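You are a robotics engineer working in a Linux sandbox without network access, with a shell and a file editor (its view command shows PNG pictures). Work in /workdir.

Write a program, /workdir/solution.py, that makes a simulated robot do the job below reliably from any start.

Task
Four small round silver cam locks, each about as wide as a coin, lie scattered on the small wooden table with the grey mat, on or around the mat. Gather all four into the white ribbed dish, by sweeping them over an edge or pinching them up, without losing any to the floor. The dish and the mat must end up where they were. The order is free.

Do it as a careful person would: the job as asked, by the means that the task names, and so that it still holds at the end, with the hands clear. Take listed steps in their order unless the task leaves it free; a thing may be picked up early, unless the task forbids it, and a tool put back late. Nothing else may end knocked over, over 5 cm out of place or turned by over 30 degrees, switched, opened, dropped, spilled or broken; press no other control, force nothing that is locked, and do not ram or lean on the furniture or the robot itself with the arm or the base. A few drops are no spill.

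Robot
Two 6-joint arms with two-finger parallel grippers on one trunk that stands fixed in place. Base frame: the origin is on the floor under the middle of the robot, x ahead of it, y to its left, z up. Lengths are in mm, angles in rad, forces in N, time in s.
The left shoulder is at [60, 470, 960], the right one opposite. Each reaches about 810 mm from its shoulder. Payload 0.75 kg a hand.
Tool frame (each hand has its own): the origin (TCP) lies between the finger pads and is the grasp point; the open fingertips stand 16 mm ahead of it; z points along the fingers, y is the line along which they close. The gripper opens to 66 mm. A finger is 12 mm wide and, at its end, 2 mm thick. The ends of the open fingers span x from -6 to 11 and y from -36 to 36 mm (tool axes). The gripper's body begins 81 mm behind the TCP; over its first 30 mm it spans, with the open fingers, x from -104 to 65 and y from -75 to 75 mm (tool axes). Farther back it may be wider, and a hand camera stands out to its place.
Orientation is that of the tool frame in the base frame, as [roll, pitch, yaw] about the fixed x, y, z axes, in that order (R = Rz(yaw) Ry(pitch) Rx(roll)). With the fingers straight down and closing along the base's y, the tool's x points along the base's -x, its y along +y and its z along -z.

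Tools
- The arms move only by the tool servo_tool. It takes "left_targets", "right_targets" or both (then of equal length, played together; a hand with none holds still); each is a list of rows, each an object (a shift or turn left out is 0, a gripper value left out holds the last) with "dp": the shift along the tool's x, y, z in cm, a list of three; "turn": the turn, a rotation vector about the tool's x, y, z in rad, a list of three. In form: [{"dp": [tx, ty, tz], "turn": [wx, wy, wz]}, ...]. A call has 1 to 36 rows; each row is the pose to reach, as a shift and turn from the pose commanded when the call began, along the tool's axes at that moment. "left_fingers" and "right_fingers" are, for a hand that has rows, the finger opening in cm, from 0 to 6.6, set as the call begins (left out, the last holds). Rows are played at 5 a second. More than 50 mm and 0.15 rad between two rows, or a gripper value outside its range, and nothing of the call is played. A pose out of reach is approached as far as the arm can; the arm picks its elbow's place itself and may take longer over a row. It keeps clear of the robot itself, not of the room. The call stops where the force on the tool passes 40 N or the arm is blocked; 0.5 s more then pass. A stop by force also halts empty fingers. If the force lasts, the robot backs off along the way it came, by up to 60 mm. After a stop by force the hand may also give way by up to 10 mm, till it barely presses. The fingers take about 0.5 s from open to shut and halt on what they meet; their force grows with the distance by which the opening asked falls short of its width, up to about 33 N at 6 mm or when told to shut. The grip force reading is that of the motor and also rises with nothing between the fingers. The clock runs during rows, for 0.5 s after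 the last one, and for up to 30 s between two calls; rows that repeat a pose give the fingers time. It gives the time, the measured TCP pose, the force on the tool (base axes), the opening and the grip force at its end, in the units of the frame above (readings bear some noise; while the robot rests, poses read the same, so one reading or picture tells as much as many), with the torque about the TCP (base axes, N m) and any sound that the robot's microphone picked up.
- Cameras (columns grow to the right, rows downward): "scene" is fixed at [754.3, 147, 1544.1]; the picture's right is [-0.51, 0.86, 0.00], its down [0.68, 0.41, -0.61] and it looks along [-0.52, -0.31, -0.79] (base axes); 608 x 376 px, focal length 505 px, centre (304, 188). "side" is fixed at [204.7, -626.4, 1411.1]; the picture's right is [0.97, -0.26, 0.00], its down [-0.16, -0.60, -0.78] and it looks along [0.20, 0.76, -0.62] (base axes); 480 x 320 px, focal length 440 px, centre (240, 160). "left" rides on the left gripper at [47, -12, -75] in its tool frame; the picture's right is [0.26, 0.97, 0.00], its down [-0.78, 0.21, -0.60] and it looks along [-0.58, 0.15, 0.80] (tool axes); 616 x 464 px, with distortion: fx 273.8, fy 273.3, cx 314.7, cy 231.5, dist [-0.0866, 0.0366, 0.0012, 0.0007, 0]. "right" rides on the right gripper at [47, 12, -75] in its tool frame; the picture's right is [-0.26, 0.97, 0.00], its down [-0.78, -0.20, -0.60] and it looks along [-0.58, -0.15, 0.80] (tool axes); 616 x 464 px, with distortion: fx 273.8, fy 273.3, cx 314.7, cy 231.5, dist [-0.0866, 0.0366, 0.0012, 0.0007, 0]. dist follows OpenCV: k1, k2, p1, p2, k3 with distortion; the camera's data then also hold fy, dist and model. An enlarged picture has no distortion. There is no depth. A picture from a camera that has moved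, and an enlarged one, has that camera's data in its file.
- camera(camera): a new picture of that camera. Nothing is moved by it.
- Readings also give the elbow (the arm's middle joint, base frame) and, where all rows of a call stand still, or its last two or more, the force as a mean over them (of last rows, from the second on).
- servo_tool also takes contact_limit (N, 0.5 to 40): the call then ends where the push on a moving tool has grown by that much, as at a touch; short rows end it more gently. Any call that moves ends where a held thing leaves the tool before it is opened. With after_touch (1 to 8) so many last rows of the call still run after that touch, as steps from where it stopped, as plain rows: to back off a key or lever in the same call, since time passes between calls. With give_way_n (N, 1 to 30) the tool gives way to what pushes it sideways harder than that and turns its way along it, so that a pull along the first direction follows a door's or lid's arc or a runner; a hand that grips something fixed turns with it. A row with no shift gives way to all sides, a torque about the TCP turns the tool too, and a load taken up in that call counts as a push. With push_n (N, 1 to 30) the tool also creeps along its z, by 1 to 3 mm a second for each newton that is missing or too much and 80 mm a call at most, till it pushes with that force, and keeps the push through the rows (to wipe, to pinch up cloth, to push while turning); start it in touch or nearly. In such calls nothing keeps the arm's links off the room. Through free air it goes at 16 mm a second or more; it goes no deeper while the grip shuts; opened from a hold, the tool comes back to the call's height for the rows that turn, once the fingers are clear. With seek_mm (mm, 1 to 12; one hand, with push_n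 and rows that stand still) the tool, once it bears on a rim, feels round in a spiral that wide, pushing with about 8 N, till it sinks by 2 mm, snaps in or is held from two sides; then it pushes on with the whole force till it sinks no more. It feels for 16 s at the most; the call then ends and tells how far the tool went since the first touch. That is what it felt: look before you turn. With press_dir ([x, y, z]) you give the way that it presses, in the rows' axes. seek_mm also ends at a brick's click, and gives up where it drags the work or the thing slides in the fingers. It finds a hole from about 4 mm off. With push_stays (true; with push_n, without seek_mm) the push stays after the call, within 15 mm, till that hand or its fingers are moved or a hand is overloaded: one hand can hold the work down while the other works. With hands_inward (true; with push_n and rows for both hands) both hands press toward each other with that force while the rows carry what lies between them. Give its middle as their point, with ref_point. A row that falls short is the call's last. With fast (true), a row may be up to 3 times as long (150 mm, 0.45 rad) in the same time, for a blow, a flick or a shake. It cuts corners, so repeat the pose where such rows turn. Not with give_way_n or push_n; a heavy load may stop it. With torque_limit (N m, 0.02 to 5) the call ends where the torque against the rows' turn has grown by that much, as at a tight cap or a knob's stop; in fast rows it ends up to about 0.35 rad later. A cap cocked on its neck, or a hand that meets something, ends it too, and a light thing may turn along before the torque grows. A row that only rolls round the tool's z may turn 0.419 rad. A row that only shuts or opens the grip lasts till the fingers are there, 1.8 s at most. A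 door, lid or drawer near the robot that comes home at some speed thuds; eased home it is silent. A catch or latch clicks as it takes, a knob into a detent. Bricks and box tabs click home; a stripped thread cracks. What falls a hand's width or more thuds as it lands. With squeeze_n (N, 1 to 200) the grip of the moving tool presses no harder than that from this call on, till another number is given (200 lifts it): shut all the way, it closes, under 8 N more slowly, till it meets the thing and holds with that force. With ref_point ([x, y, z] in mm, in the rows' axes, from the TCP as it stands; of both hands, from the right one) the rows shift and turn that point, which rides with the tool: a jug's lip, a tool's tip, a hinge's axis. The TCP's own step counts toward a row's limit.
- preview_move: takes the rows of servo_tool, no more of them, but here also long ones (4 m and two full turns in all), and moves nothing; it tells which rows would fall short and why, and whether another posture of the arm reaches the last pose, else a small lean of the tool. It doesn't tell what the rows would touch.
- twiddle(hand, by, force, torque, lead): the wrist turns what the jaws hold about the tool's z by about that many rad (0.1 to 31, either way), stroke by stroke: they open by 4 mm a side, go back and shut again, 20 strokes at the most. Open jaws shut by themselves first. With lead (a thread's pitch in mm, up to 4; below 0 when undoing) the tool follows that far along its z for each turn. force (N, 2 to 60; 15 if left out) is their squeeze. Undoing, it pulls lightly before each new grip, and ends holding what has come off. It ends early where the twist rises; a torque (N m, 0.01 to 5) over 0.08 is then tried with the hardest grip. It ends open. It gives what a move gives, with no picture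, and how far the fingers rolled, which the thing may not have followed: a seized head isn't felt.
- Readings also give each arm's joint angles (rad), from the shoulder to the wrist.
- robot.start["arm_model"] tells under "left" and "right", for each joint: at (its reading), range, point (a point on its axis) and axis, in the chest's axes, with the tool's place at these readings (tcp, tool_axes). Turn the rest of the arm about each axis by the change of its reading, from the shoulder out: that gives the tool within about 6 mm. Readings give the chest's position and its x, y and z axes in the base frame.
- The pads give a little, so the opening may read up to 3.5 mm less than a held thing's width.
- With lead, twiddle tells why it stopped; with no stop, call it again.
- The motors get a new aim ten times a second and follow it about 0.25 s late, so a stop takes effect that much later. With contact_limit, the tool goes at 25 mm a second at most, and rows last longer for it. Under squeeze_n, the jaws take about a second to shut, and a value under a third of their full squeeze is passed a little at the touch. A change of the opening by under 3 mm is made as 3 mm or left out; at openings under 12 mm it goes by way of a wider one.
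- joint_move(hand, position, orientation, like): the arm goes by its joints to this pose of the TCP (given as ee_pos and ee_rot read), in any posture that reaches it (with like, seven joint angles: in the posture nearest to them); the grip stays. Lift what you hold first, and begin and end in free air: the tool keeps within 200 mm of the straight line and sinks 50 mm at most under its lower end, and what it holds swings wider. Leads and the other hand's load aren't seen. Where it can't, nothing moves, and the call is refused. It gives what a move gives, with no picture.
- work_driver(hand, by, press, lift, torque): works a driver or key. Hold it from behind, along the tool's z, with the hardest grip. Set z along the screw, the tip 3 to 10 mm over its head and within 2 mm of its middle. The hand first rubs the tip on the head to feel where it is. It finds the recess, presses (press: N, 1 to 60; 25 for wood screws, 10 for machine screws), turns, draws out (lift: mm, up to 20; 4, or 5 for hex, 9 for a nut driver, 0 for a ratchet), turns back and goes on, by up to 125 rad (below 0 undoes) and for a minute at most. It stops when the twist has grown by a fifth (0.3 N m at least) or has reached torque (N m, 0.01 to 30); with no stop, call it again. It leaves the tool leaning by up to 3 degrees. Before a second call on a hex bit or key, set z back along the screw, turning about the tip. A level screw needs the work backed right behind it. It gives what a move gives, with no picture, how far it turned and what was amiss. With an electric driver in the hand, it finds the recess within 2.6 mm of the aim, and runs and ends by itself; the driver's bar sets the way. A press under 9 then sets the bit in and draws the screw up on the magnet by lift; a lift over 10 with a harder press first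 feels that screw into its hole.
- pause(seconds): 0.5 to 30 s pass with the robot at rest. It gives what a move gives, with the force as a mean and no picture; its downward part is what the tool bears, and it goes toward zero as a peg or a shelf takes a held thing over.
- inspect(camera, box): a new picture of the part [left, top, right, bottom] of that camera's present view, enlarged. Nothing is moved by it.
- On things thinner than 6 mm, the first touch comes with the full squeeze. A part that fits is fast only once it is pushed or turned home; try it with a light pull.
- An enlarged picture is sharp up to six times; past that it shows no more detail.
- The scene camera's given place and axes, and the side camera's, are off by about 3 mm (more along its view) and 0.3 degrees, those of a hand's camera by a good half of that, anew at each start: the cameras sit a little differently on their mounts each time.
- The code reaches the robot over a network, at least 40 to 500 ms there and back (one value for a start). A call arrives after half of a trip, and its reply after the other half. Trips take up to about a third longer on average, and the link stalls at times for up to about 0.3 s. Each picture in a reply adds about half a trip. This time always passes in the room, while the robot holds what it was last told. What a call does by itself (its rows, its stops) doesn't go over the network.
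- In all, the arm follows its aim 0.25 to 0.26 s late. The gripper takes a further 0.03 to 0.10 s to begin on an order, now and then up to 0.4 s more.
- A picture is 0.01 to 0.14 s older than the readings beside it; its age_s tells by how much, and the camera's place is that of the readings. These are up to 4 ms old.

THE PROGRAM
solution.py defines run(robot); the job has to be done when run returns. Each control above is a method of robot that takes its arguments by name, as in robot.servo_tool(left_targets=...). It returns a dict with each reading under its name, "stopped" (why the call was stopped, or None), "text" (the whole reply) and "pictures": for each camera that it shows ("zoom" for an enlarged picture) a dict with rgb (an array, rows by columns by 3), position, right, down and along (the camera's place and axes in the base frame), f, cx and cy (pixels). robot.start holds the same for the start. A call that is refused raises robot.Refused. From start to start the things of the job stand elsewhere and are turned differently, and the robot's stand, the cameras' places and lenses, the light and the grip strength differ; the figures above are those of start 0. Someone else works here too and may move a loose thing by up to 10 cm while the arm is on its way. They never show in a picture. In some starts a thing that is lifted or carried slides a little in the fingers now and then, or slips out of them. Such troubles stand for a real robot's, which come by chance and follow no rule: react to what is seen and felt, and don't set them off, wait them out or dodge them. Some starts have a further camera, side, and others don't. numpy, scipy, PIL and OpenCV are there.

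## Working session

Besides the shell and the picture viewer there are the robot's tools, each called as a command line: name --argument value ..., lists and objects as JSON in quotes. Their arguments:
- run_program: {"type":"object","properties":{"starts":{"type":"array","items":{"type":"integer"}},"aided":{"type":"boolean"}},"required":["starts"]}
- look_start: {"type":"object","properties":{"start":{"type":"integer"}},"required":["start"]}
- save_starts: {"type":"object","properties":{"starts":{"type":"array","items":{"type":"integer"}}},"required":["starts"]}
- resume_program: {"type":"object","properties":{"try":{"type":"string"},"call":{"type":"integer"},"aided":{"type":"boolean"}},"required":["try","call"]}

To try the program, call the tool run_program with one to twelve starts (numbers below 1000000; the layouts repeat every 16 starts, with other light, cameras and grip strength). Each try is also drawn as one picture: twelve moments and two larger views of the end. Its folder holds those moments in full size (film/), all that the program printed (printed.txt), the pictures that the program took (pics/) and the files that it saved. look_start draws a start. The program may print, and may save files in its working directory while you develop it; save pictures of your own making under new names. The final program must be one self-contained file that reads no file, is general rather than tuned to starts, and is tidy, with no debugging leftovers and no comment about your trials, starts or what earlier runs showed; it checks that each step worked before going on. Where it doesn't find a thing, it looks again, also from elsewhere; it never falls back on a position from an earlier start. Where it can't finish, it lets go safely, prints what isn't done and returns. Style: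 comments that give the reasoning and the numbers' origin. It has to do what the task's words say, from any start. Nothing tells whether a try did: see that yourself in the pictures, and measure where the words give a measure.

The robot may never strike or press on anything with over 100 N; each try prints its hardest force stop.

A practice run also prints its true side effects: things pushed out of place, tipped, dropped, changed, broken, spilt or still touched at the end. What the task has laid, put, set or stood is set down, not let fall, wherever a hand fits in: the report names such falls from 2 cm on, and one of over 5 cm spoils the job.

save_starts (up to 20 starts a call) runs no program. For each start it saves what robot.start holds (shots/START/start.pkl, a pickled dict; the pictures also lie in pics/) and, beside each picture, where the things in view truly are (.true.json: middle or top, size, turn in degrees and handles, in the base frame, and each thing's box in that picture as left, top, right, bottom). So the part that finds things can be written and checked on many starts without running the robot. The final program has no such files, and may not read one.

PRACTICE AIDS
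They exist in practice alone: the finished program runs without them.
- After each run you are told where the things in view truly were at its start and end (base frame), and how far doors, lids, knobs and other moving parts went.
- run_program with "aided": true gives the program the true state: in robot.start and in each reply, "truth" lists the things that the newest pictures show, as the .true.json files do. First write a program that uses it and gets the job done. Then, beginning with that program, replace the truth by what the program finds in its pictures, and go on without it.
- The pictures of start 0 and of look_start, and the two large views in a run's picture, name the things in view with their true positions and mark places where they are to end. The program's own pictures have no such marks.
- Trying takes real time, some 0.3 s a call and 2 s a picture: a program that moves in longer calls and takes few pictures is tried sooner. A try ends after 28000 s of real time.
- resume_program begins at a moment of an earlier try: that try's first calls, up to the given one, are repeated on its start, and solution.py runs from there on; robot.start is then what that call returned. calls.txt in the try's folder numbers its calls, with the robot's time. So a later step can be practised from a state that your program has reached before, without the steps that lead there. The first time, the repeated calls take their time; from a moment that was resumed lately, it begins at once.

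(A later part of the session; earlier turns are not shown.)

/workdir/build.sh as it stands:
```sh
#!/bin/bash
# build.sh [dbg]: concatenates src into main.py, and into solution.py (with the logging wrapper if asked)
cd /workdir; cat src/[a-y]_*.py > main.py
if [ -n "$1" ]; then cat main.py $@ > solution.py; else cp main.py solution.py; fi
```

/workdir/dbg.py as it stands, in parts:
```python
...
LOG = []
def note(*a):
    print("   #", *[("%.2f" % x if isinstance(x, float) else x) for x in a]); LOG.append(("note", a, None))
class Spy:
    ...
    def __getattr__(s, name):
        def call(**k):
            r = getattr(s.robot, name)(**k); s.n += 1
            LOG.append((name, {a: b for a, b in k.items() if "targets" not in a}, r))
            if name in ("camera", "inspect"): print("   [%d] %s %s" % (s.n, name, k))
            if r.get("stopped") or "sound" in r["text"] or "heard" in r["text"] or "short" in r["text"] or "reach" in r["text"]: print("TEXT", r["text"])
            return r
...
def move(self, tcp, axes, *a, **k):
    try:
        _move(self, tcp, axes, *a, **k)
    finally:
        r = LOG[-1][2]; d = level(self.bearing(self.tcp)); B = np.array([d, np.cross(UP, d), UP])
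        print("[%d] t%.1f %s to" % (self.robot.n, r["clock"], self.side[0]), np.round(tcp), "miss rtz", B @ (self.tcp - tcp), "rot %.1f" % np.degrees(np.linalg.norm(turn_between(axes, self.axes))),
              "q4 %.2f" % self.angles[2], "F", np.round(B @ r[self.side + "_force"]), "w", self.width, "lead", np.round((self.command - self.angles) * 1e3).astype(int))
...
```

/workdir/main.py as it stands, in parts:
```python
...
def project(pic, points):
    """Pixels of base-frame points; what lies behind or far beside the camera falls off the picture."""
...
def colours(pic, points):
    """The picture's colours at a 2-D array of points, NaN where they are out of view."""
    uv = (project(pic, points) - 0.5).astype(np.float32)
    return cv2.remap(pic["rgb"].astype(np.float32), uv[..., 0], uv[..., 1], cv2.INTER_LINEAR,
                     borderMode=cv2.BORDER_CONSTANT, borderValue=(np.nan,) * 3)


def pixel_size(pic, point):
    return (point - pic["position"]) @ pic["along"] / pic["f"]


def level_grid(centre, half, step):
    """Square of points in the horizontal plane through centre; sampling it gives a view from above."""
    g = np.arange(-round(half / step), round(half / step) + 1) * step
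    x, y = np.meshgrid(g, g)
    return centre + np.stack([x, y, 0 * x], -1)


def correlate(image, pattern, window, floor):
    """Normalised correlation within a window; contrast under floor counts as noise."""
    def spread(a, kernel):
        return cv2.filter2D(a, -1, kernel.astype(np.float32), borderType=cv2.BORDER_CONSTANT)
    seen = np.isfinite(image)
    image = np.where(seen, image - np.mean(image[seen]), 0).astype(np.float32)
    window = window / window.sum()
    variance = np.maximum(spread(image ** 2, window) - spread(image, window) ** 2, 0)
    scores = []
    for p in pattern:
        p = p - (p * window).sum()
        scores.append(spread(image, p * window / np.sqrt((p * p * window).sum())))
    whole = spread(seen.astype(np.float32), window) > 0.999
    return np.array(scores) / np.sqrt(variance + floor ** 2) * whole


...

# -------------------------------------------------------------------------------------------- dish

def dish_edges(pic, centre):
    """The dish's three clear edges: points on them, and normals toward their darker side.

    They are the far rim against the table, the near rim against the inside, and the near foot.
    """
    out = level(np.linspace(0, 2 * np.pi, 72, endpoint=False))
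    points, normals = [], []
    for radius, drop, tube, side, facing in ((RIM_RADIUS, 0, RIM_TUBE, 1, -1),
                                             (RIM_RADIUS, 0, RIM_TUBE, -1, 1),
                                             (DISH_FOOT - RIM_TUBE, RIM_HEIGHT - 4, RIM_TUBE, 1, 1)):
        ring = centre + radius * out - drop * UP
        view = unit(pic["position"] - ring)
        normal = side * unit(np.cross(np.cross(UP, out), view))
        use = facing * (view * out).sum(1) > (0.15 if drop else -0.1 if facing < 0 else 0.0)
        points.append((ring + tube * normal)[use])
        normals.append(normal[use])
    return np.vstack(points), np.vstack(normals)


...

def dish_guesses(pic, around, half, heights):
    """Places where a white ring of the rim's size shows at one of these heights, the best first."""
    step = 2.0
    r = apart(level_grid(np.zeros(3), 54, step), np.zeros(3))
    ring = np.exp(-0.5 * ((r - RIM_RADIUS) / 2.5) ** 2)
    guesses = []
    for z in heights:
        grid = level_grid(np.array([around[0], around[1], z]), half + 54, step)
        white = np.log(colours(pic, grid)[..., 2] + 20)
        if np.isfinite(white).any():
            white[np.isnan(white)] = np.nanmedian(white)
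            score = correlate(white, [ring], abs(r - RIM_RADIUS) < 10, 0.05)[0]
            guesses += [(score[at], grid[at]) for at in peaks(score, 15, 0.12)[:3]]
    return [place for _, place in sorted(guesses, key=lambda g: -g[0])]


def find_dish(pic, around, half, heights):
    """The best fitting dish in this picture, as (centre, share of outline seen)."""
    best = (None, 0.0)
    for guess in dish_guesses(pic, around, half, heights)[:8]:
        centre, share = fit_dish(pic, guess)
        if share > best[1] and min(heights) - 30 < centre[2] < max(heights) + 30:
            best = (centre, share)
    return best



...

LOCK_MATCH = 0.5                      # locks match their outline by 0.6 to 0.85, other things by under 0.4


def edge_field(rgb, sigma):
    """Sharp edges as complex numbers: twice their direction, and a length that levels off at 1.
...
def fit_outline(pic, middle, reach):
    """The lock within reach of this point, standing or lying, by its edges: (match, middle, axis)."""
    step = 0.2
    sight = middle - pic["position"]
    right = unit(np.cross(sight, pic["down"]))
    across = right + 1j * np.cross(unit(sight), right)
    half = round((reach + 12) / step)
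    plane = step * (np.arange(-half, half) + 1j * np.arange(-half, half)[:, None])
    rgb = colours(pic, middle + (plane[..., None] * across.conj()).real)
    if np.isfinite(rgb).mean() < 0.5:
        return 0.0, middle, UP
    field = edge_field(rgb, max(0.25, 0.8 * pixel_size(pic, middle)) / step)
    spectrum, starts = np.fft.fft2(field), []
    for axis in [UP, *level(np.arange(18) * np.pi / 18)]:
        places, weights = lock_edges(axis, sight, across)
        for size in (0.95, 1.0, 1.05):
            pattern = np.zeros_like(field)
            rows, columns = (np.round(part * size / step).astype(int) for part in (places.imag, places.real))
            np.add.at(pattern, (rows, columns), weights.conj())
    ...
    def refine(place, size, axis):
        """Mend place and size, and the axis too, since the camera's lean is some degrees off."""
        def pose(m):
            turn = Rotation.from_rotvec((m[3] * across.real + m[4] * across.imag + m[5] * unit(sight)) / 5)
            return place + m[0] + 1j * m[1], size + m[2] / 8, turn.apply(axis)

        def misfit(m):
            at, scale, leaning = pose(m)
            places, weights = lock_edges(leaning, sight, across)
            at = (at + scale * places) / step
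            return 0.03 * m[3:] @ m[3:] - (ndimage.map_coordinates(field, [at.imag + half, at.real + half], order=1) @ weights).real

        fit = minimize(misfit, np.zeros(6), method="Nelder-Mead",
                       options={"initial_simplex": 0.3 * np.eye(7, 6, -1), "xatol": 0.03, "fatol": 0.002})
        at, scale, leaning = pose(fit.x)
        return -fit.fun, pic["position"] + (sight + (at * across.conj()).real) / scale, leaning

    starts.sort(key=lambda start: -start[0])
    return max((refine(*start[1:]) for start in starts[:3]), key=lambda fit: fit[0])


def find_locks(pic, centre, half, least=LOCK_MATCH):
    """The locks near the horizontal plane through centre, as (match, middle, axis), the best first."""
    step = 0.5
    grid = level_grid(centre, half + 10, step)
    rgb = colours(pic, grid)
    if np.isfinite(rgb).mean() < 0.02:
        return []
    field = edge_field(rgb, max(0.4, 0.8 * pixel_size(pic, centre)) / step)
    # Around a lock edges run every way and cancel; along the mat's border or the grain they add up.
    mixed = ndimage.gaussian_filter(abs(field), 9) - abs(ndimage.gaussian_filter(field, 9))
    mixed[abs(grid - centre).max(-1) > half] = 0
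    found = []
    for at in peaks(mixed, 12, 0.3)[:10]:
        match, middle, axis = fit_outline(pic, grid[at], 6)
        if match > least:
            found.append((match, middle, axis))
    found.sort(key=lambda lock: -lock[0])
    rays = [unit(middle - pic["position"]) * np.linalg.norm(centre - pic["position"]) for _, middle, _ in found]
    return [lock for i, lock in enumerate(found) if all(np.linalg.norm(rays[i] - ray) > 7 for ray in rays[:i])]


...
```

```bash
cd /workdir && cat > src/a_head.py <<'E'
"""Pinch up the four cam locks one by one and set them down in the ribbed dish.

The fixed cameras tell where things lie. The arms read their own pose only to some millimetres and
degrees, so each pinch and each set-down is aimed anew with the hand's camera, whose error is the
fingers' error and cancels out. Lengths are in mm, angles in rad.
"""
from collections import namedtuple

import cv2
import numpy as np
from scipy import ndimage
from scipy.optimize import least_squares, minimize
from scipy.spatial.transform import Rotation

UP = np.array([0.0, 0.0, 1.0])

# The things of the job, measured in enlarged pictures.
LOCKS = 4
LOCK_RADIUS, LOCK_HEIGHT, CHAMFER = 7.4, 12.0, 1.2
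MAT_THICKNESS = 8.0
RIM_RADIUS, RIM_TUBE = 42.8, 2.5      # the rim is a round bead; a dish's place is the bead's middle
RIM_HEIGHT = 44.0                     # bead above the table
DISH_DEPTH = 36.0                     # bead above the dish's floor
DISH_INSIDE, DISH_FOOT = 38.5, 43.5   # radius of the wall inside, and outside at the foot


def unit(v):
    return v / np.linalg.norm(v, axis=-1, keepdims=True)


def level(angle):
    """Horizontal unit vector(s) with this heading."""
    return np.stack([np.cos(angle), np.sin(angle), np.zeros_like(angle)], -1)


def apart(a, b):
    """Horizontal distance."""
    return np.linalg.norm((np.asarray(a) - np.asarray(b))[..., :2], axis=-1)


def at_height(point, z):
    return np.array([point[0], point[1], z])
E
python3 - <<'E'
s=open('src/b_vision.py').read()
a=s.index("def correlate"); b=s.index("# -------------------------------------------------------------------------------------------- dish")
s=s[:a]+'''def along_sight(pic, point, z):
    """Where the line of sight to a point crosses this height."""
    sight = point - pic["position"]
    return pic["position"] + sight * (z - pic["position"][2]) / sight[2]


def peaks(score, radius, least):
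    """(row, column) of the local maxima above least, the best first."""
    found = np.argwhere((score == ndimage.maximum_filter(score, 2 * radius + 1)) & (score > least))
    return sorted(map(tuple, found), key=lambda at: -score[at])


def enlarge(robot, camera, view, point, half):
    """Enlarged picture of the surroundings of a point, or None if they are out of this view."""
    frame = np.array(view["rgb"].shape[1::-1])
    around = project(view, point + half * np.vstack([level(np.arange(8) * np.pi / 4), UP / 4, -UP / 4]))
    low, high = np.maximum(around.min(0), 0), np.minimum(around.max(0), frame)
    if (high - low).min() < 6:
        return None
    size = frame * np.clip(((high - low) / frame).max(), 1 / 6, 1)      # sharp up to six times
    corner = np.clip((low + high - size) / 2, 0, frame - size)
    box = [int(v) for v in np.r_[corner, corner + size].round()]
    return robot.inspect(camera=camera, box=box)["pictures"]["zoom"]


# ------------------------------------------------------------------------------------------- table

class Table:
    """The part of the table top seen so far: the convex outline of the wood that the dish stands on."""

    def __init__(self, dish):
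        self.centre = dish - RIM_HEIGHT * UP
        self.outline = (dish + 80 * level(np.arange(12) * np.pi / 6))[:, :2].astype(np.float32)

    def within(self, points):
        """How far points are inside the outline; negative outside."""
        sides = np.roll(self.outline, -1, 0) - self.outline
        inward = unit(sides[:, ::-1] * (-1, 1))
        return (points[..., :2] @ inward.T - (self.outline * inward).sum(1)).min(-1)

    def extend(self, pic):
        grid = level_grid(self.centre, 480, 4)
        red, green, blue = colours(pic, grid).transpose(2, 0, 1) + 1
        lit, known = (red > 45) & (green > 0.58 * red), self.within(grid) > 0       # not black, not red paint
        if (lit & known).sum() < 100:
            return
        # Wood has 0.5 to 0.7 as much blue as red, by the colour cast; the grey mat 1.4 times wood's share.
        wood = lit & (blue / red < 1.18 * min(np.percentile((blue / red)[lit & known], 20), 0.72))
        parts, _ = ndimage.label(ndimage.binary_opening(wood, iterations=2))
        top = np.isin(parts, parts[known & (parts > 0)])
        self.outline = cv2.convexHull(np.vstack([self.outline, grid[top][:, :2]]).astype(np.float32))[:, 0]

    def tiles(self, size):
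        """Middles of squares that cover the top, from the middle outward."""
        low, high = self.outline.min(0), self.outline.max(0)
        count = np.maximum(np.ceil((high - low) / size - 0.1), 1).astype(int)
        middles = [at_height(low + (high - low) * (np.array(index) + 0.5) / count, self.centre[2])
                   for index in np.ndindex(*count)]
        return sorted(middles, key=lambda middle: apart(middle[:2], (low + high) / 2))


'''+s[b:]
s=s.replace("RIM_HEIGHT - 4, RIM_TUBE","RIM_HEIGHT - 3, RIM_TUBE")
a=s.index("def dish_guesses"); b=s.index("def find_dish")
s=s[:a]+'''def dish_guesses(pic, around, half, heights):
    """Places where a white ring of the rim's size shows at one of these heights, the best first."""
    step = 2.0
    off = apart(level_grid(np.zeros(3), 54, step), np.zeros(3)) - RIM_RADIUS
    window = (abs(off) < 10) / np.sum(abs(off) < 10)
    ring = np.exp(-0.5 * (off / 2.5) ** 2)
    ring -= (ring * window).sum()
    ring *= window / np.sqrt((ring ** 2 * window).sum())
    guesses = []
    for z in heights:
        grid = level_grid(at_height(around, z), half + 54, step)
        white = np.log(colours(pic, grid)[..., 2] + 20)
        if np.isfinite(white).any():
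            white = np.nan_to_num(white - np.nanmedian(white))
            variance = cv2.filter2D(white ** 2, -1, window) - cv2.filter2D(white, -1, window) ** 2
            score = cv2.filter2D(white, -1, ring) / np.sqrt(np.maximum(variance, 0) + 0.05 ** 2)
            score[abs(grid - around)[..., :2].max(-1) > half] = 0
            guesses += [(score[at], grid[at]) for at in peaks(score, 15, 0.12)[:3]]
    return [place for _, place in sorted(guesses, key=lambda guess: -guess[0])]


'''+s[b:]
open('src/b_vision.py','w').write(s)

s=open('src/c_locks.py').read()
s=s.replace('''LOCK_MATCH = 0.5                      # locks match their outline by 0.6 to 0.85, other things by under 0.4
''','''# match: the share of its edges that show; 0.5 to 0.85 for a lock, under 0.45 for a corner or a shadow
Lock = namedtuple("Lock", "middle axis match")
''')
s=s.replace("by its edges: (match, middle, axis).","by its edges; its size gives the distance.")
s=s.replace("return 0.0, middle, UP","return Lock(middle, UP, 0.0)")
s=s.replace('return -fit.fun, pic["position"] + (sight + (at * across.conj()).real) / scale, leaning','return Lock(pic["position"] + (sight + (at * across.conj()).real) / scale, leaning, -fit.fun)')
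s=s.replace("key=lambda fit: fit[0])","key=lambda lock: lock.match)")
a=s.index("def find_locks")
s=s[:a]+'''def find_locks(pic, centre, half, wanted=None):
    """The locks near the horizontal plane through centre, the best first; wanted masks places."""
    step = 0.5
    grid = level_grid(centre, half + 10, step)
    rgb = colours(pic, grid) if pic else np.nan
    if np.isfinite(rgb).mean() < 0.02:
        return []
    field = edge_field(rgb, max(0.4, 0.8 * pixel_size(pic, centre)) / step)
    # Around a lock edges run every way and cancel; along the mat's border or the grain they add up.
    mixed = ndimage.gaussian_filter(abs(field), 9) - abs(ndimage.gaussian_filter(field, 9))
    mixed[abs(grid - centre).max(-1) > half] = 0
    places = [grid[at] for at in peaks(mixed, 12, 0.3) if wanted is None or wanted(grid[at])]
    locks, taken = [], []
    for lock in sorted((fit_outline(pic, place, 6) for place in places[:10]), key=lambda lock: -lock.match):
        place = along_sight(pic, lock.middle, centre[2])
        if lock.match > 0.47 and all(apart(place, other) > 11 for other in taken):
            locks.append(lock)
            taken.append(place)
    return locks
'''
open('src/c_locks.py','w').write(s)
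E
cat > src/d_arm.py <<'E'


# --------------------------------------------------------------------------------------------- arm

WRIST_TO_TCP, ARM_LINK = 200.0, 303.0         # from the arm's model; upper arm and forearm are about equal
# How far a joint's command has to run ahead before friction lets the joint follow, for a falling
# and a rising angle. The shoulder's is the large one. These are first values; the moves tune them.
FIRST_LEAD = np.array([[-2.5, -38, -7, -4, -8, -3], [2.5, 7, 12, 3, 2, 3]]) / 1000
NO_MOVE = 0.0012                      # a joint's step that shifts the fingers by well under 1 mm


class Interrupted(Exception):
    """A step did not go as planned; the job takes a new look at the table."""


def attitude(heading, tilt, bank=0.0):
    """Tool axes: fingers leaning by tilt toward heading and closing across it, camera behind them."""
    return Rotation.from_euler("xyz", [bank, np.pi - tilt, heading]).as_matrix()


def turn_between(start, end):
    """Rotation vector from one set of tool axes to another, in the former's axes."""
    return Rotation.from_matrix(start.T @ end).as_rotvec()


class Arm:
    """One arm, with straight moves that make up for the friction in its joints."""

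    def __init__(self, robot, side):
        self.robot, self.side = robot, side
        model, chest = robot.start["arm_model"][side], np.array(robot.start["chest position"])
        self.used = [j for j, axis in enumerate(model["axis"]) if np.any(axis)]
        self.model_angles = np.array(model["at"])[self.used]
        self.pivots = np.array(model["point"])[self.used] + chest
        self.joint_axes = unit(np.array(model["axis"])[self.used])
        self.model_tcp = model["tcp"] + chest
        self.model_tool = Rotation.from_matrix(np.transpose(model["tool_axes"])).as_matrix()
        self.shoulder = self.pivots[1]
        self.lead = FIRST_LEAD.copy()
        self.read(robot.start)
        self.command = self.angles
        self.mount = dict(robot.start["pictures"][side])                # the hand's camera, in tool axes
        self.mount["position"] = self.mount["position"] - self.tcp
        for key in ("position", "right", "down", "along"):
            self.mount[key] = self.mount[key] @ self.axes

    def forward(self, angles):
        """The TCP, the tool's axes and the Jacobian at these joint angles."""
        turns = Rotation.from_rotvec(self.joint_axes * (angles - self.model_angles)[:, None]).as_matrix()
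        frame, shift, pivots, axes = np.eye(3), np.zeros(3), [], []
        for turn, pivot, axis in zip(turns, self.pivots, self.joint_axes):
            pivots.append(frame @ pivot + shift)
            axes.append(frame @ axis)
            shift, frame = shift + frame @ (pivot - turn @ pivot), frame @ turn
        tcp = frame @ self.model_tcp + shift
        return tcp, frame @ self.model_tool, np.hstack([np.cross(axes, tcp - pivots), axes]).T

    def inverse(self, tcp, axes, angles):
        """The joint angles for a pose, in the posture nearest to the given ones."""
        for _ in range(25):
            at, now, jacobian = self.forward(angles)
            step = np.linalg.lstsq(jacobian, np.r_[tcp - at, now @ turn_between(now, axes)], rcond=None)[0]
            angles = angles + step / max(1, abs(step).max() / 0.2)
            if abs(step).max() < 1e-5:
                break
        return angles

    def bearing(self, point):
        return np.arctan2(point[1] - self.shoulder[1], point[0] - self.shoulder[0])

    def posture(self, tcp, axes):
        """For poses: the distance from shoulder to wrist, and how far the wrist is bent."""
        span = tcp - WRIST_TO_TCP * axes[..., 2] - self.shoulder
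        stretch = np.linalg.norm(span, axis=-1, keepdims=True)
        elbow_up = np.sqrt(np.maximum(ARM_LINK ** 2 - stretch ** 2 / 4, 0))
        forearm = unit(span / 2 - elbow_up * unit(UP - span * span[..., 2:] / stretch ** 2))
        return stretch[..., 0], np.arccos(np.clip((forearm * axes[..., 2]).sum(-1), -1, 1))

    def read(self, reply):
        self.tcp = np.array(reply[self.side + "_ee_pos"])
        self.axes = Rotation.from_euler("xyz", reply[self.side + "_ee_rot"]).as_matrix()
        self.angles = self.inverse(self.tcp, self.axes, np.array(reply[self.side + "_joint angles"])[self.used])
        self.width = reply[self.side + "_width"]

    def zoom(self, point, half):
        """Enlarged picture of a point's surroundings from the hand's camera."""
        view = dict(self.mount, **{key: self.axes @ self.mount[key] for key in ("position", "right", "down", "along")})
        view["position"] += self.tcp
        return enlarge(self.robot, self.side, view, point, half)

    def play(self, commands, fingers=None, **options):
        """Send joint commands as rows, which count from the last commanded pose."""
        tcp, axes, _ = self.forward(self.command)
        options[self.side + "_targets"] = [{"dp": list((at - tcp) @ axes / 10), "turn": list(turn_between(axes, to))}
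                                           for at, to, _ in map(self.forward, commands)]
        if fingers is not None:
            options[self.side + "_fingers"] = fingers / 10
        try:
            reply = self.robot.servo_tool(**options)
        except self.robot.Refused as why:
            raise Interrupted(f"the {self.side} arm's move was refused: {why}")
        self.read(reply)
        trouble = reply["stopped"] or ("out of reach" in reply["text"] and "out of reach")
        self.command = self.angles if trouble else commands[-1]
        if trouble:
            raise Interrupted(f"the {self.side} arm stopped: {trouble}")

    def move(self, tcp, axes, step=15.0, tune=True, fingers=None):
        """Go straight to a pose, by step mm a row. Only moves in free air near the table tune the leads."""
        shift, turn = tcp - self.tcp, turn_between(self.axes, axes)
        count = int(np.clip(np.ceil(max(np.linalg.norm(shift), 250 * np.linalg.norm(turn)) / step), 1, 33))
        aim = expected = self.angles
        lead, way, commands = self.command - expected, np.zeros(6), []
        for part in np.arange(1, count + 1) / count:
            aim = self.inverse(self.tcp + part * shift, self.axes @ Rotation.from_rotvec(part * turn).as_matrix(), aim)
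            moving = abs(aim - expected) > NO_MOVE
            way = np.where(moving, np.sign(aim - expected), way)
            lead = np.where(moving, np.where(way > 0, self.lead[1], self.lead[0]), lead)
            if not commands:
                commands.append(expected + lead)        # take up the slack first, so all joints start together
            expected = np.where(moving, aim, expected)
            commands.append(expected + lead)
        self.play(commands + commands[-1:] * 2, fingers)
        if tune:
            for row, sign in enumerate((-1, 1)):
                seen = np.clip(self.command - self.angles, FIRST_LEAD[row] - 0.02, FIRST_LEAD[row] + 0.02)
                self.lead[row] += 0.6 * (seen - self.lead[row]) * (way == sign)

    def settle(self, tcp, axes, within=1.8, step=5.0):
        """Move, and mend the miss until it is small; its height matters less."""
        for _ in range(4):
            self.move(tcp, axes, step)
            if apart(self.tcp, tcp) < within and abs(self.tcp[2] - tcp[2]) < 3.5:
                return
        if np.linalg.norm(self.tcp - tcp) > within + 6:
            raise Interrupted(f"the {self.side} arm doesn't get to its place")

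    def lower(self, tcp, axes):
        """The last bit down. The arm yields 2 mm a newton, so an aim just past a surface is a light touch."""
        self.move(tcp, axes, 4, tune=False)
        if self.tcp[2] > tcp[2] + 1.5:
            self.move(tcp - min(self.tcp[2] - tcp[2], 4) * UP, axes, 4, tune=False)

    def grip(self, opening, **options):
        self.play([self.command] * 5, opening, **options)

    def rest_at(self, tcp, axes):
        """Go to a pose in free air, and make it the command outright: stops leave the command unsure."""
        try:
            self.move(tcp, axes, 25, tune=False)
        finally:
            if self.tcp[2] > tcp[2] - 60:
                orientation = Rotation.from_matrix(axes).as_euler("xyz")
                self.read(self.robot.joint_move(hand=self.side, position=list(tcp), orientation=list(orientation)))
                self.command = self.inverse(tcp, axes, self.angles)
E
cat > src/e_plan.py <<'E'


# ---------------------------------------------------------------------------------------- planning

TIP_Z, TIP_REAR, TIP_FRONT = 16.0, 9.5, -0.5  # a fingertip's edge in tool axes; +x is the camera's side
PINCH_OPENING = 32.0                  # leaves 8 mm to each side of a lock
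RELEASE_OPENING = 20.0                # just frees it, so that the fingers stay slim inside the dish
EASY_STRETCH, MOST_STRETCH = 555.0, 584.0     # nearer to straight, friction reads as a push of 40 N
IMPOSSIBLE = 1000.0                   # costs are roughly in mm of lost room

Held = namedtuple("Held", "middle axis up")   # a lock in the fingers and the way that was up, in tool axes


def hand_hull(opening):
    """Points on the gripper's outside, in tool axes, from its outlines in the pictures."""
    points = []
    for back in np.arange(0, 80, 4.0):
        front, rear = max(TIP_FRONT - 0.37 * back, -27), min(TIP_REAR + 0.29 * back, 29)
        outer = opening / 2 + min(2 + 0.40 * back, 27)
        points += [(x, side * y, TIP_Z - back) for x in (front, rear) for side in (-1, 1)
                   for y in (opening / 2, (opening / 2 + outer) / 2, outer)]
    rail = [(x, y, -73) for x in (-25, 25) for y in range(-77, 78, 11)]
    camera = [(x, y, z) for x, z in ((45, -68), (65, -70), (65, -82), (65, -95)) for y in (-24, -8, 8, 24)]
    bracket = [(x, y, -98) for x in (-65, -90, -115) for y in (-22, 0, 22)]
    return np.array(points + rail + camera + bracket, float)


def laden_hull(held):
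    """The same with a lock between the fingers."""
    ring = LOCK_RADIUS * level(np.arange(8) * np.pi / 4)
    lean = Rotation.align_vectors([held.axis], [UP])[0]
    lock = lean.apply(np.vstack([ring - UP * LOCK_HEIGHT / 2, ring + UP * LOCK_HEIGHT / 2]))
    return np.vstack([hand_hull(RELEASE_OPENING), held.middle + lock])


def headroom(points, dish, locks, margin, hollow=False):
    """How far a set of points (last two axes) could sink before it meets the dish or a lock.

    The things are grown sideways by margin, with steep flanks. Only a hollow dish may be entered.
    """
    def flank(gap):
        return 5 * np.maximum(gap - margin, 0)
    r = apart(points, dish)
    ground = dish[2] + RIM_TUBE - flank(np.maximum(r - RIM_RADIUS - RIM_TUBE, DISH_INSIDE - r if hollow else 0))
    for lock in locks:
        ground = np.maximum(ground, lock[2] + LOCK_HEIGHT / 2 - flank(apart(points, lock) - LOCK_RADIUS))
    return (points[..., 2] - ground).min(-1)


def strain(arm, tcp, axes):
    """Cost of a posture: a nearly straight elbow or wrist is hard to steer, and the wrist ends at 2.2."""
    stretch, bend = arm.posture(tcp, axes)
    return ((np.maximum(stretch - EASY_STRETCH, 0) / 8) ** 2
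            + IMPOSSIBLE * ((stretch > MOST_STRETCH) | (bend < 0.35) | (bend > 2.0)))


def pinch_tcp(middle, axes):
    """The TCP that puts the fingertips' edges across a lock, with their lowest corner at its foot."""
    lean = -axes[..., 2, 0, None]
    across = 4.5 - 2.5 * lean         # leaning, the pad crosses the lock's side nearer to its front
    edge = middle + UP * ((TIP_REAR - across) * lean - LOCK_HEIGHT / 2)
    return edge - across * axes[..., 0] - TIP_Z * axes[..., 2]


def plan_pinch(arm, lock, dish, others, failed):
    """The best tool axes for pinching a lock, and their cost: upright, easy to reach, with room.

    Closing directions that have failed at this place are avoided.
    """
    ways = np.radians([(swing, tilt) for swing in range(-120, 121, 10) for tilt in range(10, 53, 3)])
    axes = np.array([attitude(arm.bearing(lock.middle) + swing, tilt) for swing, tilt in ways])
    tcp = pinch_tcp(lock.middle, axes)
    hull = tcp[:, None] + hand_hull(PINCH_OPENING) @ axes.transpose(0, 2, 1)
    cost = strain(arm, tcp, axes) + 4 * abs(ways[:, 0]) + 25 * ways[:, 1] ** 2
    cost += 0.5 * np.clip(14 - headroom(hull, dish, others, 10), 0, 30)
    cost += 10 * np.maximum(5 - headroom(hull, dish, others, 4), 0)
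    cost += 30 * abs((axes[..., 1] @ lock.axis) * (level(arm.bearing(lock.middle) + ways[:, 0]) @ lock.axis))  # not aslant
    for place, closing in failed:
        cost += 15 * (apart(place, lock.middle) < 12) * (axes[..., 1] @ closing) ** 8
    return axes[cost.argmin()], cost.min()


def plan_release(arm, held, dish, inside):
    """Where to open in the dish, as (TCP, tool axes, cost): on the floor, or as low as there is room.

    Places near the wall are preferred, as they leave room for the other locks.
    """
    spots = level_grid(dish - DISH_DEPTH * UP, 28, 4).reshape(-1, 3)
    spots = spots[apart(spots, dish) < 28]
    crowding = 0.25 * np.maximum(20 - apart(spots, dish), 0) * (len(inside) < LOCKS - 1)
    crowding += sum(0.5 * np.maximum(2 * LOCK_RADIUS + 2 - apart(spots, lock), 0) for lock in inside)
    hull, best = laden_hull(held) - held.middle, (None, None, IMPOSSIBLE)
    for swing, tilt, bank in np.radians([(s, t, b) for s in (-25, 0, 25) for t in range(-10, 51, 5) for b in (-12, 0, 12)]):
        axes = attitude(arm.bearing(dish) + swing, tilt, bank)
        shape = hull @ axes.T
        middles = spots - UP * shape[:, 2].min()
        cost = crowding + strain(arm, middles - axes @ held.middle + 25 * UP, axes)
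        cost += 12 * np.arccos(np.clip((axes @ held.up)[2], -1, 1)) ** 2       # so that it stays standing
        if cost.min() < best[2]:
            points = middles[:, None] + shape[shape[:, 2] < 60]
            drop, wary = (np.maximum(-headroom(points, dish, inside, margin, True), 0) for margin in (2.5, 5.5))
            cost += drop + 0.4 * wary
            at = cost.argmin()
            if cost[at] < best[2]:
                best = (middles[at] - axes @ held.middle + drop[at] * UP, axes, cost[at])
    return best


def plan_look(arm, point, distance):
    """A pose, as upright as the reach allows, that shows a point in the part of the picture above the fingers."""
    sight = arm.mount["position"] + distance * np.array([-np.sin(0.2), 0, np.cos(0.2)])
    for tilt in np.radians(range(0, 51, 5)):
        axes = attitude(arm.bearing(point), tilt)
        tcp = point - axes @ sight
        if arm.posture(tcp, axes)[0] < EASY_STRETCH + 10:
            return tcp, axes
    raise Interrupted(f"the {arm.side} arm can't look that far")
E
cat > src/f_job.py <<'E'


# --------------------------------------------------------------------------------------------- job

MOST_ROUNDS = 16                      # four locks, and room for some that are moved or slip
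TRAVEL = 30.0                         # empty fingertips travel this high over the rim
CARRY = 12.0                          # a carried lock passes this high over things, so that a slip is a short fall
EMPTY = 6.0                           # fingers narrower than this hold nothing; a lock reads 9 to 19


class Job:
    def __init__(self, robot):
        self.robot = robot
        self.arms = [Arm(robot, side) for side in ("left", "right")]
        self.fixed = [name for name in ("scene", "side") if name in robot.start["pictures"]]
        self.dish = self.table = None
        self.locks = []               # on the table
        self.inside = []              # seen in the dish, from its middle
        self.released = []            # where locks were let go, from the dish's middle
        self.failed = []              # (place, closing direction) of pinches that came to nothing

    # Looking

    def picture(self, camera):
        return self.robot.camera(camera=camera)["pictures"][camera]

    def locate_dish(self, pictures):
        """Update the dish's place from the best of these pictures; False if none shows it."""
        if self.dish is None:
            # Anywhere that the arms could work, at any table's height.
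            fits = [find_dish(pic, np.array([500.0, 0, 0]), 400, np.arange(660, 1000, 30)) for pic in pictures]
        else:
            fits = [find_dish(pic, self.dish, 140, [self.dish[2]]) for pic in pictures]
        dish, share = max(fits, key=lambda fit: fit[1])
        note("dish", share, dish)
        if share > 0.55:
            self.dish = dish if self.dish is None else at_height(dish, self.dish[2])
        return share > 0.55

    def search_dish(self):
        """Find the dish with the hands' cameras, from high above the space that both arms reach."""
        for arm in self.arms:
            for across in (0.0, 0.4, -0.3):
                arm.move(*plan_look(arm, np.array([520, across * arm.shoulder[1], 800]), 340), 25, False, 66)
                if self.locate_dish([self.picture(arm.side)]):
                    return self.park(arm)
            self.park(arm)
        raise Interrupted("the dish is not to be seen")

    def scan(self, pic, centre, half):
        """Add the locks that this picture shows on the table."""
        def wanted(place):
            hidden = along_sight(pic, self.dish, centre[2])             # the rim, as it covers the table
            return self.table.within(place) > -4 and min(apart(place, self.dish), apart(place, hidden)) > RIM_RADIUS + 2

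        known = list(self.locks)
        for lock in find_locks(pic, centre, half, wanted):
            middle = along_sight(pic, lock.middle, centre[2])
            if all(apart(middle, other.middle) > 14 for other in known):
                self.locks.append(lock._replace(middle=middle))

    def all_found(self):
        return sum(lock.match > 0.6 for lock in self.locks) + len(self.inside) >= LOCKS

    def survey(self):
        """Find the dish and the locks on the table with the fixed cameras."""
        views = {name: self.picture(name) for name in self.fixed}
        if not self.locate_dish(views.values()):
            self.search_dish()
        self.table = self.table or Table(self.dish)
        for view in views.values():
            self.table.extend(view)
        self.locks = []
        for name, view in views.items():
            for tile in self.table.tiles(180):
                centre = tile + (MAT_THICKNESS + LOCK_HEIGHT / 2 - 1) * UP
                self.scan(enlarge(self.robot, name, view, centre, 112), centre, 100)
                if self.locks and self.all_found():
                    return

    def search_table(self):
        """Go over the table with the hands' cameras, for locks that the fixed cameras don't show."""
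        done = []
        while not self.choose():
            tiles = [tile for tile in self.table.tiles(180) if all(apart(tile, other) > 60 for other in done)]
            if not tiles:
                return
            done.append(tiles[0])
            centre = tiles[0] + (MAT_THICKNESS + LOCK_HEIGHT / 2 - 1) * UP
            arm = min(self.arms, key=lambda arm: apart(arm.shoulder, centre))
            arm.move(*plan_look(arm, centre, 330), 25, False, 66)
            self.table.extend(self.picture(arm.side))
            self.scan(arm.zoom(centre, 125), centre, 115)
            self.park(arm)

    def count_inside(self, arm):
        """Look into the dish and note the locks there."""
        arm.move(*plan_look(arm, self.dish - 15 * UP, 200), 20, False, 66)
        pic = arm.zoom(self.dish - 15 * UP, 62)
        dish, share = find_dish(pic, self.dish, 25, [self.dish[2]])
        if share > 0.4:
            floor = dish - (DISH_DEPTH - LOCK_HEIGHT / 2) * UP
            seen = [lock.middle - dish for lock in find_locks(pic, floor, DISH_INSIDE, lambda at: apart(at, dish) < DISH_INSIDE)]
            self.inside = [at_height(lock, max(lock[2], floor[2] - dish[2])) for lock in seen]
        note("inside", share, np.array(self.inside))

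    def sight(self, arm, near, half):
        """The locks that the hand's camera shows around a place, the nearest first."""
        locks = [lock for lock in find_locks(arm.zoom(near, half + 10), near, half) if lock.match > 0.55]
        if not locks:
            raise Interrupted("the lock is not where it was seen")
        locks.sort(key=lambda lock: apart(lock.middle, near))
        note("lock", locks[0].match, locks[0].middle, locks[0].middle - near, locks[0].axis)
        return locks

    # Handling

    def choose(self):
        """The easiest pinch of all, as (arm, lock, tool axes), or None."""
        best, least = None, IMPOSSIBLE / 4
        for lock in self.locks:
            tries = sum(apart(place, lock.middle) < 12 for place, _ in self.failed)
            others = [other.middle for other in self.locks if other is not lock]
            for arm in self.arms if tries < 4 else []:
                axes, cost = plan_pinch(arm, lock, self.dish, others, self.failed)
                # From far away the fingers must lean and can't go deep into the dish.
                distance = apart(arm.shoulder, self.dish)
                cost += 0.35 * max(distance - 620, 0) + IMPOSSIBLE * (distance > 745) + 100 * max(0.6 - lock.match, 0)
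                if cost < least:
                    best, least = (arm, lock, axes), cost
        return best

    def pinch(self, arm, lock, axes):
        """Take a lock between the fingertips; returns how it sits there."""
        def hover():
            # A little behind the lock, or a leaning hand's camera would look past it.
            tcp = pinch_tcp(lock.middle, axes) - 40 * axes[:, 2] * (1, 1, 0)
            arm.move(tcp + (self.dish[2] + TRAVEL - lock.middle[2] + LOCK_HEIGHT / 2) * UP, axes, 22, True, PINCH_OPENING)

        hover()
        seen = self.sight(arm, lock.middle, 35)
        others = [other.middle for other in seen[1:]]
        others += [other.middle for other in self.locks if other is not lock and apart(other.middle, seen[0].middle) > 25]
        lock = seen[0]
        axes, cost = plan_pinch(arm, lock, self.dish, others, self.failed)
        if cost > IMPOSSIBLE / 4:
            raise Interrupted("there is no room to pinch the lock")
        if np.linalg.norm(turn_between(arm.axes, axes)) > 0.12:
            hover()
        arm.move(pinch_tcp(lock.middle, axes) + 26 * UP, axes, 10)
        lock = self.sight(arm, lock.middle, 12)[0]
        for _ in range(3):
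            arm.settle(pinch_tcp(lock.middle, axes) + 13 * UP, axes)
            arm.lower(pinch_tcp(lock.middle, axes), axes)
            lock = self.sight(arm, lock.middle, 8)[0]
            miss = arm.tcp - pinch_tcp(lock.middle, axes)
            note("miss", miss @ level(arm.bearing(arm.tcp)), miss[2])
            if apart(miss, np.zeros(3)) < 3 and miss[2] < 4:            # a pad is 10 mm wide, a lock 12 mm high
                break
        arm.grip(0, squeeze_n=20)
        if arm.width < EMPTY:
            raise Interrupted("the fingers closed on nothing")
        return Held((lock.middle - arm.tcp) @ arm.axes * (1, 0, 1), lock.axis @ arm.axes, UP @ arm.axes)

    def deliver(self, arm, held):
        """Carry the held lock over the rim, set it down in the dish and let go."""
        hull = laden_hull(held)

        def over_rim(tcp, axes, by):
            return at_height(tcp, self.dish[2] + RIM_TUBE + by - (hull @ axes[2]).min())

        arm.settle(over_rim(arm.tcp, arm.axes, CARRY), arm.axes, 10, 8)
        inside = self.inside + (self.released if len(self.inside) < len(self.released) else [])
        for _ in range(3):
            tcp, axes, cost = plan_release(arm, held, self.dish, [self.dish + lock for lock in inside])
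            if tcp is None:
                raise Interrupted("the dish is out of reach")
            arm.move(over_rim(tcp, axes, CARRY), axes)
            dish, share = find_dish(arm.zoom(self.dish - 15 * UP, 65), self.dish, 20, [self.dish[2]])
            note("rim", share, dish, cost)
            if share > 0.35 and np.linalg.norm(dish - self.dish) < 20:
                break
            self.locate_dish([self.picture(name) for name in [arm.side] + self.fixed])
        else:
            raise Interrupted("the dish is not where it was seen")
        tcp = tcp + dish - self.dish
        arm.settle(at_height(tcp, max(tcp[2] + 12, arm.tcp[2] - CARRY + 2)), axes)
        arm.settle(tcp + 12 * UP, axes)
        arm.lower(tcp, axes)
        if arm.width < EMPTY:
            raise Interrupted("the lock has slipped out")
        spot = arm.tcp + arm.axes @ held.middle - dish
        note("release", spot, (arm.tcp + hull @ arm.axes.T)[:, 2].min() - dish[2] + DISH_DEPTH)
        arm.grip(RELEASE_OPENING)
        self.released.append(at_height(spot, LOCK_HEIGHT / 2 - DISH_DEPTH))

    def rise(self, arm):
        """Straight up until the fingertips are well over the rim; the way up is always free."""
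        for _ in range(4):
            height = self.dish[2] + TRAVEL + TIP_Z
            if arm.tcp[2] > height - 8:
                return
            try:
                arm.move(at_height(arm.tcp, height), arm.axes, 8)
            except Interrupted as why:
                print(why)

    def park(self, arm):
        """Put a hand back beside the trunk, clear of the table and of the other arm."""
        tcp = arm.shoulder + (190, -0.5 * arm.shoulder[1], 90)
        arm.rest_at(tcp, attitude(arm.bearing(tcp), 0.15))

    def gather(self, arm, lock, axes):
        """One lock from the table into the dish."""
        try:
            held = self.pinch(arm, lock, axes)
        except Interrupted:
            self.failed.append((lock.middle, arm.axes[:, 1]))
            raise
        self.deliver(arm, held)

    def work(self):
        for arm in self.arms:
            self.park(arm)
        for _ in range(MOST_ROUNDS):
            self.survey()
            if len(self.inside) < LOCKS:
                self.search_table()
            choice = self.choose()
            note("locks", [(lock.middle.round(), round(lock.match, 2)) for lock in self.locks])
            if not choice:
                break
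            arm = choice[0]
            note("chosen", arm.side, choice[1].middle, np.degrees(np.arcsin(-choice[2][2, 0])))
            before = len(self.released)
            try:
                self.gather(*choice)
            except Interrupted as why:
                print(why)
            self.rise(arm)
            if len(self.released) > before or arm.width < EMPTY:
                self.count_inside(arm)
            self.park(arm)
        print(f"{len(self.inside)} of {LOCKS} cam locks are in the dish.")


def run(robot):
    Job(robot).work()
E
python3 - <<'E'
s=open('/workdir/dbg.py').read()
s=s.replace('''            if name in ("camera", "inspect"): print("   [%d] %s %s" % (s.n, name, k))
''','''            if "truth" in r and name == "inspect" and k["camera"] in ("left", "right"):
                t = sorted({(*o["centre"], o["tilt"]) for o in r["truth"] if o["name"] == "cam lock"})
                if t != getattr(Spy, "last", None): print("      truth", t); Spy.last = t
''')
s=s.replace('''if r.get("stopped") or "sound" in r["text"] or "heard" in r["text"] or "short" in r["text"] or "reach" in r["text"]: print("TEXT", r["text"])''',
'''odd = [l for l in r["text"].split("\\n") if not l.startswith(("left_", "right_", "clock", "chest", "left joints", "right joints"))]
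            if name in ("servo_tool", "joint_move") and (odd or r.get("stopped")): print("TEXT", odd, r.get("stopped"))''')
s=s.replace("r = LOG[-1][2]; d =","r = [e[2] for e in LOG if e[2] and 'left_force' in e[2]][-1]; d =")
open('/workdir/dbg.py','w').write(s)
E
./build.sh dbg.py; python3 - <<'E'
import pickle,glob,json,time,types,sys
sys.path.insert(0,'/workdir')
from main import *
from t6 import sheet
ims=[]
for s in sorted(int(d.split('/')[1]) for d in glob.glob('shots/*')):
    r=pickle.load(open(f'shots/{s}/start.pkl','rb'))
    T=json.load(open(f'shots/{s}/pics/000_scene.true.json'))['things']; d=np.array([o['centre'] for o in T if o['name']=='ramekin'][0])+21*UP
    c,sh=find_dish(r['pictures']['scene'],np.array([500.,0,0]),400,np.arange(660,1000,30))
    t=Table(c); o='%d %.2f %s'%(s,sh,np.round(c-d))
    for cam in('scene','side','right','left'):
        t.extend(r['pictures'][cam]); o+=' | %s %s'%(np.round(t.outline.min(0)-d[:2]),np.round(t.outline.max(0)-d[:2]))
    print(o,len(t.tiles(180)),round(t.within(d)))
E
```

```text
0 0.95 [-0. -1. -2.] | [-148. -177.] [208. 359.] | [-152. -177.] [212. 359.] | [-164. -177.] [212. 415.] | [-164. -177.] [304. 415.] 12 159
1 0.92 [-5.  1.  0.] | [-149. -171.] [203. 285.] | [-149. -171.] [207. 353.] | [-165. -171.] [207. 409.] | [-165. -171.] [231. 409.] 12 159
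2 0.97 [ 4. -1.  2.] | [-144.  -97.] [212. 355.] | [-152. -169.] [212. 363.] | [-168. -201.] [212. 363.] | [-168. -201.] [360. 375.] 12 164
3 0.99 [-3. -3.  1.] | [-151. -179.] [145. 357.] | [-151. -179.] [209. 357.] | [-155. -179.] [225. 381.] | [-155. -179.] [233. 381.] 12 155
4 1.00 [ 0. -2. -4.] | [-148. -182.] [212. 354.] | [-148. -182.] [212. 358.] | [-168. -182.] [212. 358.] | [-168. -182.] [264. 366.] 9 168
5 0.99 [-2.  0. -3.] | [-150. -176.] [190. 360.] | [-150. -188.] [210. 368.] | [-174. -196.] [210. 428.] | [-182. -196.] [210. 428.] 12 180
6 0.97 [-0. -5. -0.] | [-148. -189.] [212. 351.] | [-148. -189.] [212. 351.] | [-148. -209.] [316. 351.] | [-168. -289.] [348. 359.] 12 157
7 0.97 [ 3. -2. -1.] | [-145. -174.] [215. 358.] | [-145. -178.] [215. 358.] | [-157. -206.] [251. 358.] | [-193. -230.] [387. 358.] 16 190
8 0.94 [-1.  4.  4.] | [-149. -176.] [211. 364.] | [-149. -176.] [211. 364.] | [-169. -212.] [215. 364.] | [-169. -212.] [215. 364.] 12 169
9 0.96 [ 0. -6. -8.] | [-148. -182.] [212. 354.] | [-152. -182.] [212. 366.] | [-172. -190.] [212. 366.] | [-172. -194.] [340. 370.] 12 168
10 1.00 [-3. -5.  4.] | [-151. -181.] [149. 351.] | [-151. -181.] [205. 355.] | [-155. -189.] [213. 355.] | [-163. -317.] [353. 367.] 12 161
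11 0.93 [-6. -5. -1.] | [-150. -181.] [206. 351.] | [-150. -181.] [210. 355.] | [-150. -213.] [250. 355.] | [-182. -225.] [326. 355.] 12 179
12 0.96 [ 3. -1. -1.] | [-145. -177.] [215. 359.] | [-145. -177.] [215. 359.] | [-145. -189.] [235. 359.] | [-145. -297.] [379. 371.] 12 145
13 0.97 [ 3.  0. -2.] | [-145. -180.] [211. 356.] | [-145. -180.] [215. 356.] | [-165. -180.] [215. 356.] | [-165. -232.] [231. 356.] 12 165
14 1.00 [ 3. -1. -2.] | [-145. -181.] [215. 355.] | [-145. -181.] [215. 355.] | [-169. -185.] [215. 355.] | [-169. -185.] [215. 367.] 9 160
15 0.93 [-3.  2. -1.] | [-151. -174.] [209. 362.] | [-151. -174.] [209. 362.] | [-167. -178.] [213. 366.] | [-167. -270.] [241. 366.] 12 167
16 0.93 [0. 4. 0.] | [-148. -172.] [212. 328.] | [-292. -252.] [212. 352.] | [-292. -252.] [216. 352.] | [-292. -252.] [264. 376.] 12 215
21 0.97 [ 2. -5.  3.] | [-146. -185.] [214. 351.] | [-150. -185.] [214. 355.] | [-178. -193.] [214. 411.] | [-178. -193.] [214. 411.] 12 170
26 0.99 [ 7. -4.  0.] | [-141. -180.] [211. 356.] | [-149. -180.] [211. 356.] | [-153. -184.] [215. 356.] | [-165. -184.] [215. 368.] 9 162
42 0.95 [-1.  3. -2.] | [-149. -173.] [207. 363.] | [-149. -177.] [207. 363.] | [-149. -189.] [227. 363.] | [-157. -189.] [247. 367.] 9 153
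51 0.98 [-4. -1.  1.] | [-152. -177.] [208. 359.] | [-152. -177.] [216. 359.] | [-152. -177.] [224. 359.] | [-152. -201.] [260. 367.] 12 150
58 0.98 [ 3.  3. -1.] | [-145. -173.] [115. 363.] | [-149. -177.] [215. 363.] | [-149. -189.] [223. 363.] | [-157. -197.] [263. 363.] 12 154
67 0.97 [-4. -3. -2.] | [-156. -131.] [204. 349.] | [-156. -175.] [212. 357.] | [-156. -175.] [224. 385.] | [-156. -211.] [268. 385.] 12 153
74 0.99 [-0.  3.  2.] | [-148. -173.] [212. 363.] | [-148. -181.] [212. 363.] | [-156. -185.] [212. 363.] | [-156. -185.] [240. 367.] 9 156
83 0.94 [-1. -0.  1.] | [-149. -176.] [211. 316.] | [-149. -180.] [211. 356.] | [-153. -180.] [223. 380.] | [-153. -180.] [227. 380.] 12 153
100 0.95 [-0.  2.  1.] | [-148. -174.] [212. 362.] | [-148. -174.] [212. 362.] | [-172. -174.] [212. 362.] | [-172. -286.] [392. 366.] 16 170
101 0.96 [-4. -7.  1.] | [-152. -183.] [164. 353.] | [-152. -183.] [212. 361.] | [-172. -191.] [212. 381.] | [-180. -191.] [212. 381.] 12 177
102 0.98 [-2.  4.  1.] | [-150. -176.] [210. 364.] | [-150. -176.] [210. 364.] | [-150. -216.] [354. 364.] | [-162. -216.] [406. 364.] 16 153
103 1.00 [ 6. -1. -0.] | [-142. -177.] [146. 359.] | [-154. -177.] [206. 359.] | [-162. -197.] [234. 359.] | [-198. -249.] [318. 359.] 12 189
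104 0.95 [ 0. -1. -5.] | [-148. -177.] [212. 359.] | [-368. -481.] [220. 359.] | [-368. -481.] [228. 359.] | [-368. -481.] [228. 359.] 20 222
105 0.99 [ 3.  1. -3.] | [-145. -175.] [195. 361.] | [-153. -179.] [211. 361.] | [-161. -187.] [211. 361.] | [-161. -187.] [295. 369.] 9 158
106 1.00 [ 3. -1.  3.] | [-145. -177.] [215. 359.] | [-145. -177.] [215. 359.] | [-149. -185.] [219. 359.] | [-157. -185.] [219. 367.] 6 154
107 0.95 [-1.  3. -1.] | [-145. -173.] [211. 299.] | [-153. -173.] [211. 359.] | [-153. -205.] [243. 359.] | [-181. -205.] [279. 359.] 12 179
108 0.92 [2. 5. 6.] | [-142. -171.] [214. 309.] | [-146. -175.] [214. 353.] | [-150. -179.] [218. 353.] | [-150. -243.] [266. 365.] 12 150
109 0.99 [ 2. -6.  4.] | [-146. -182.] [194. 350.] | [-326. -486.] [214. 350.] | [-326. -486.] [214. 350.] | [-326. -486.] [214. 350.] 15 214
110 0.97 [-10.   1.  -7.] | [-158. -175.] [122. 357.] | [-158. -191.] [210. 361.] | [-170. -191.] [210. 361.] | [-170. -195.] [234. 369.] 12 160
```

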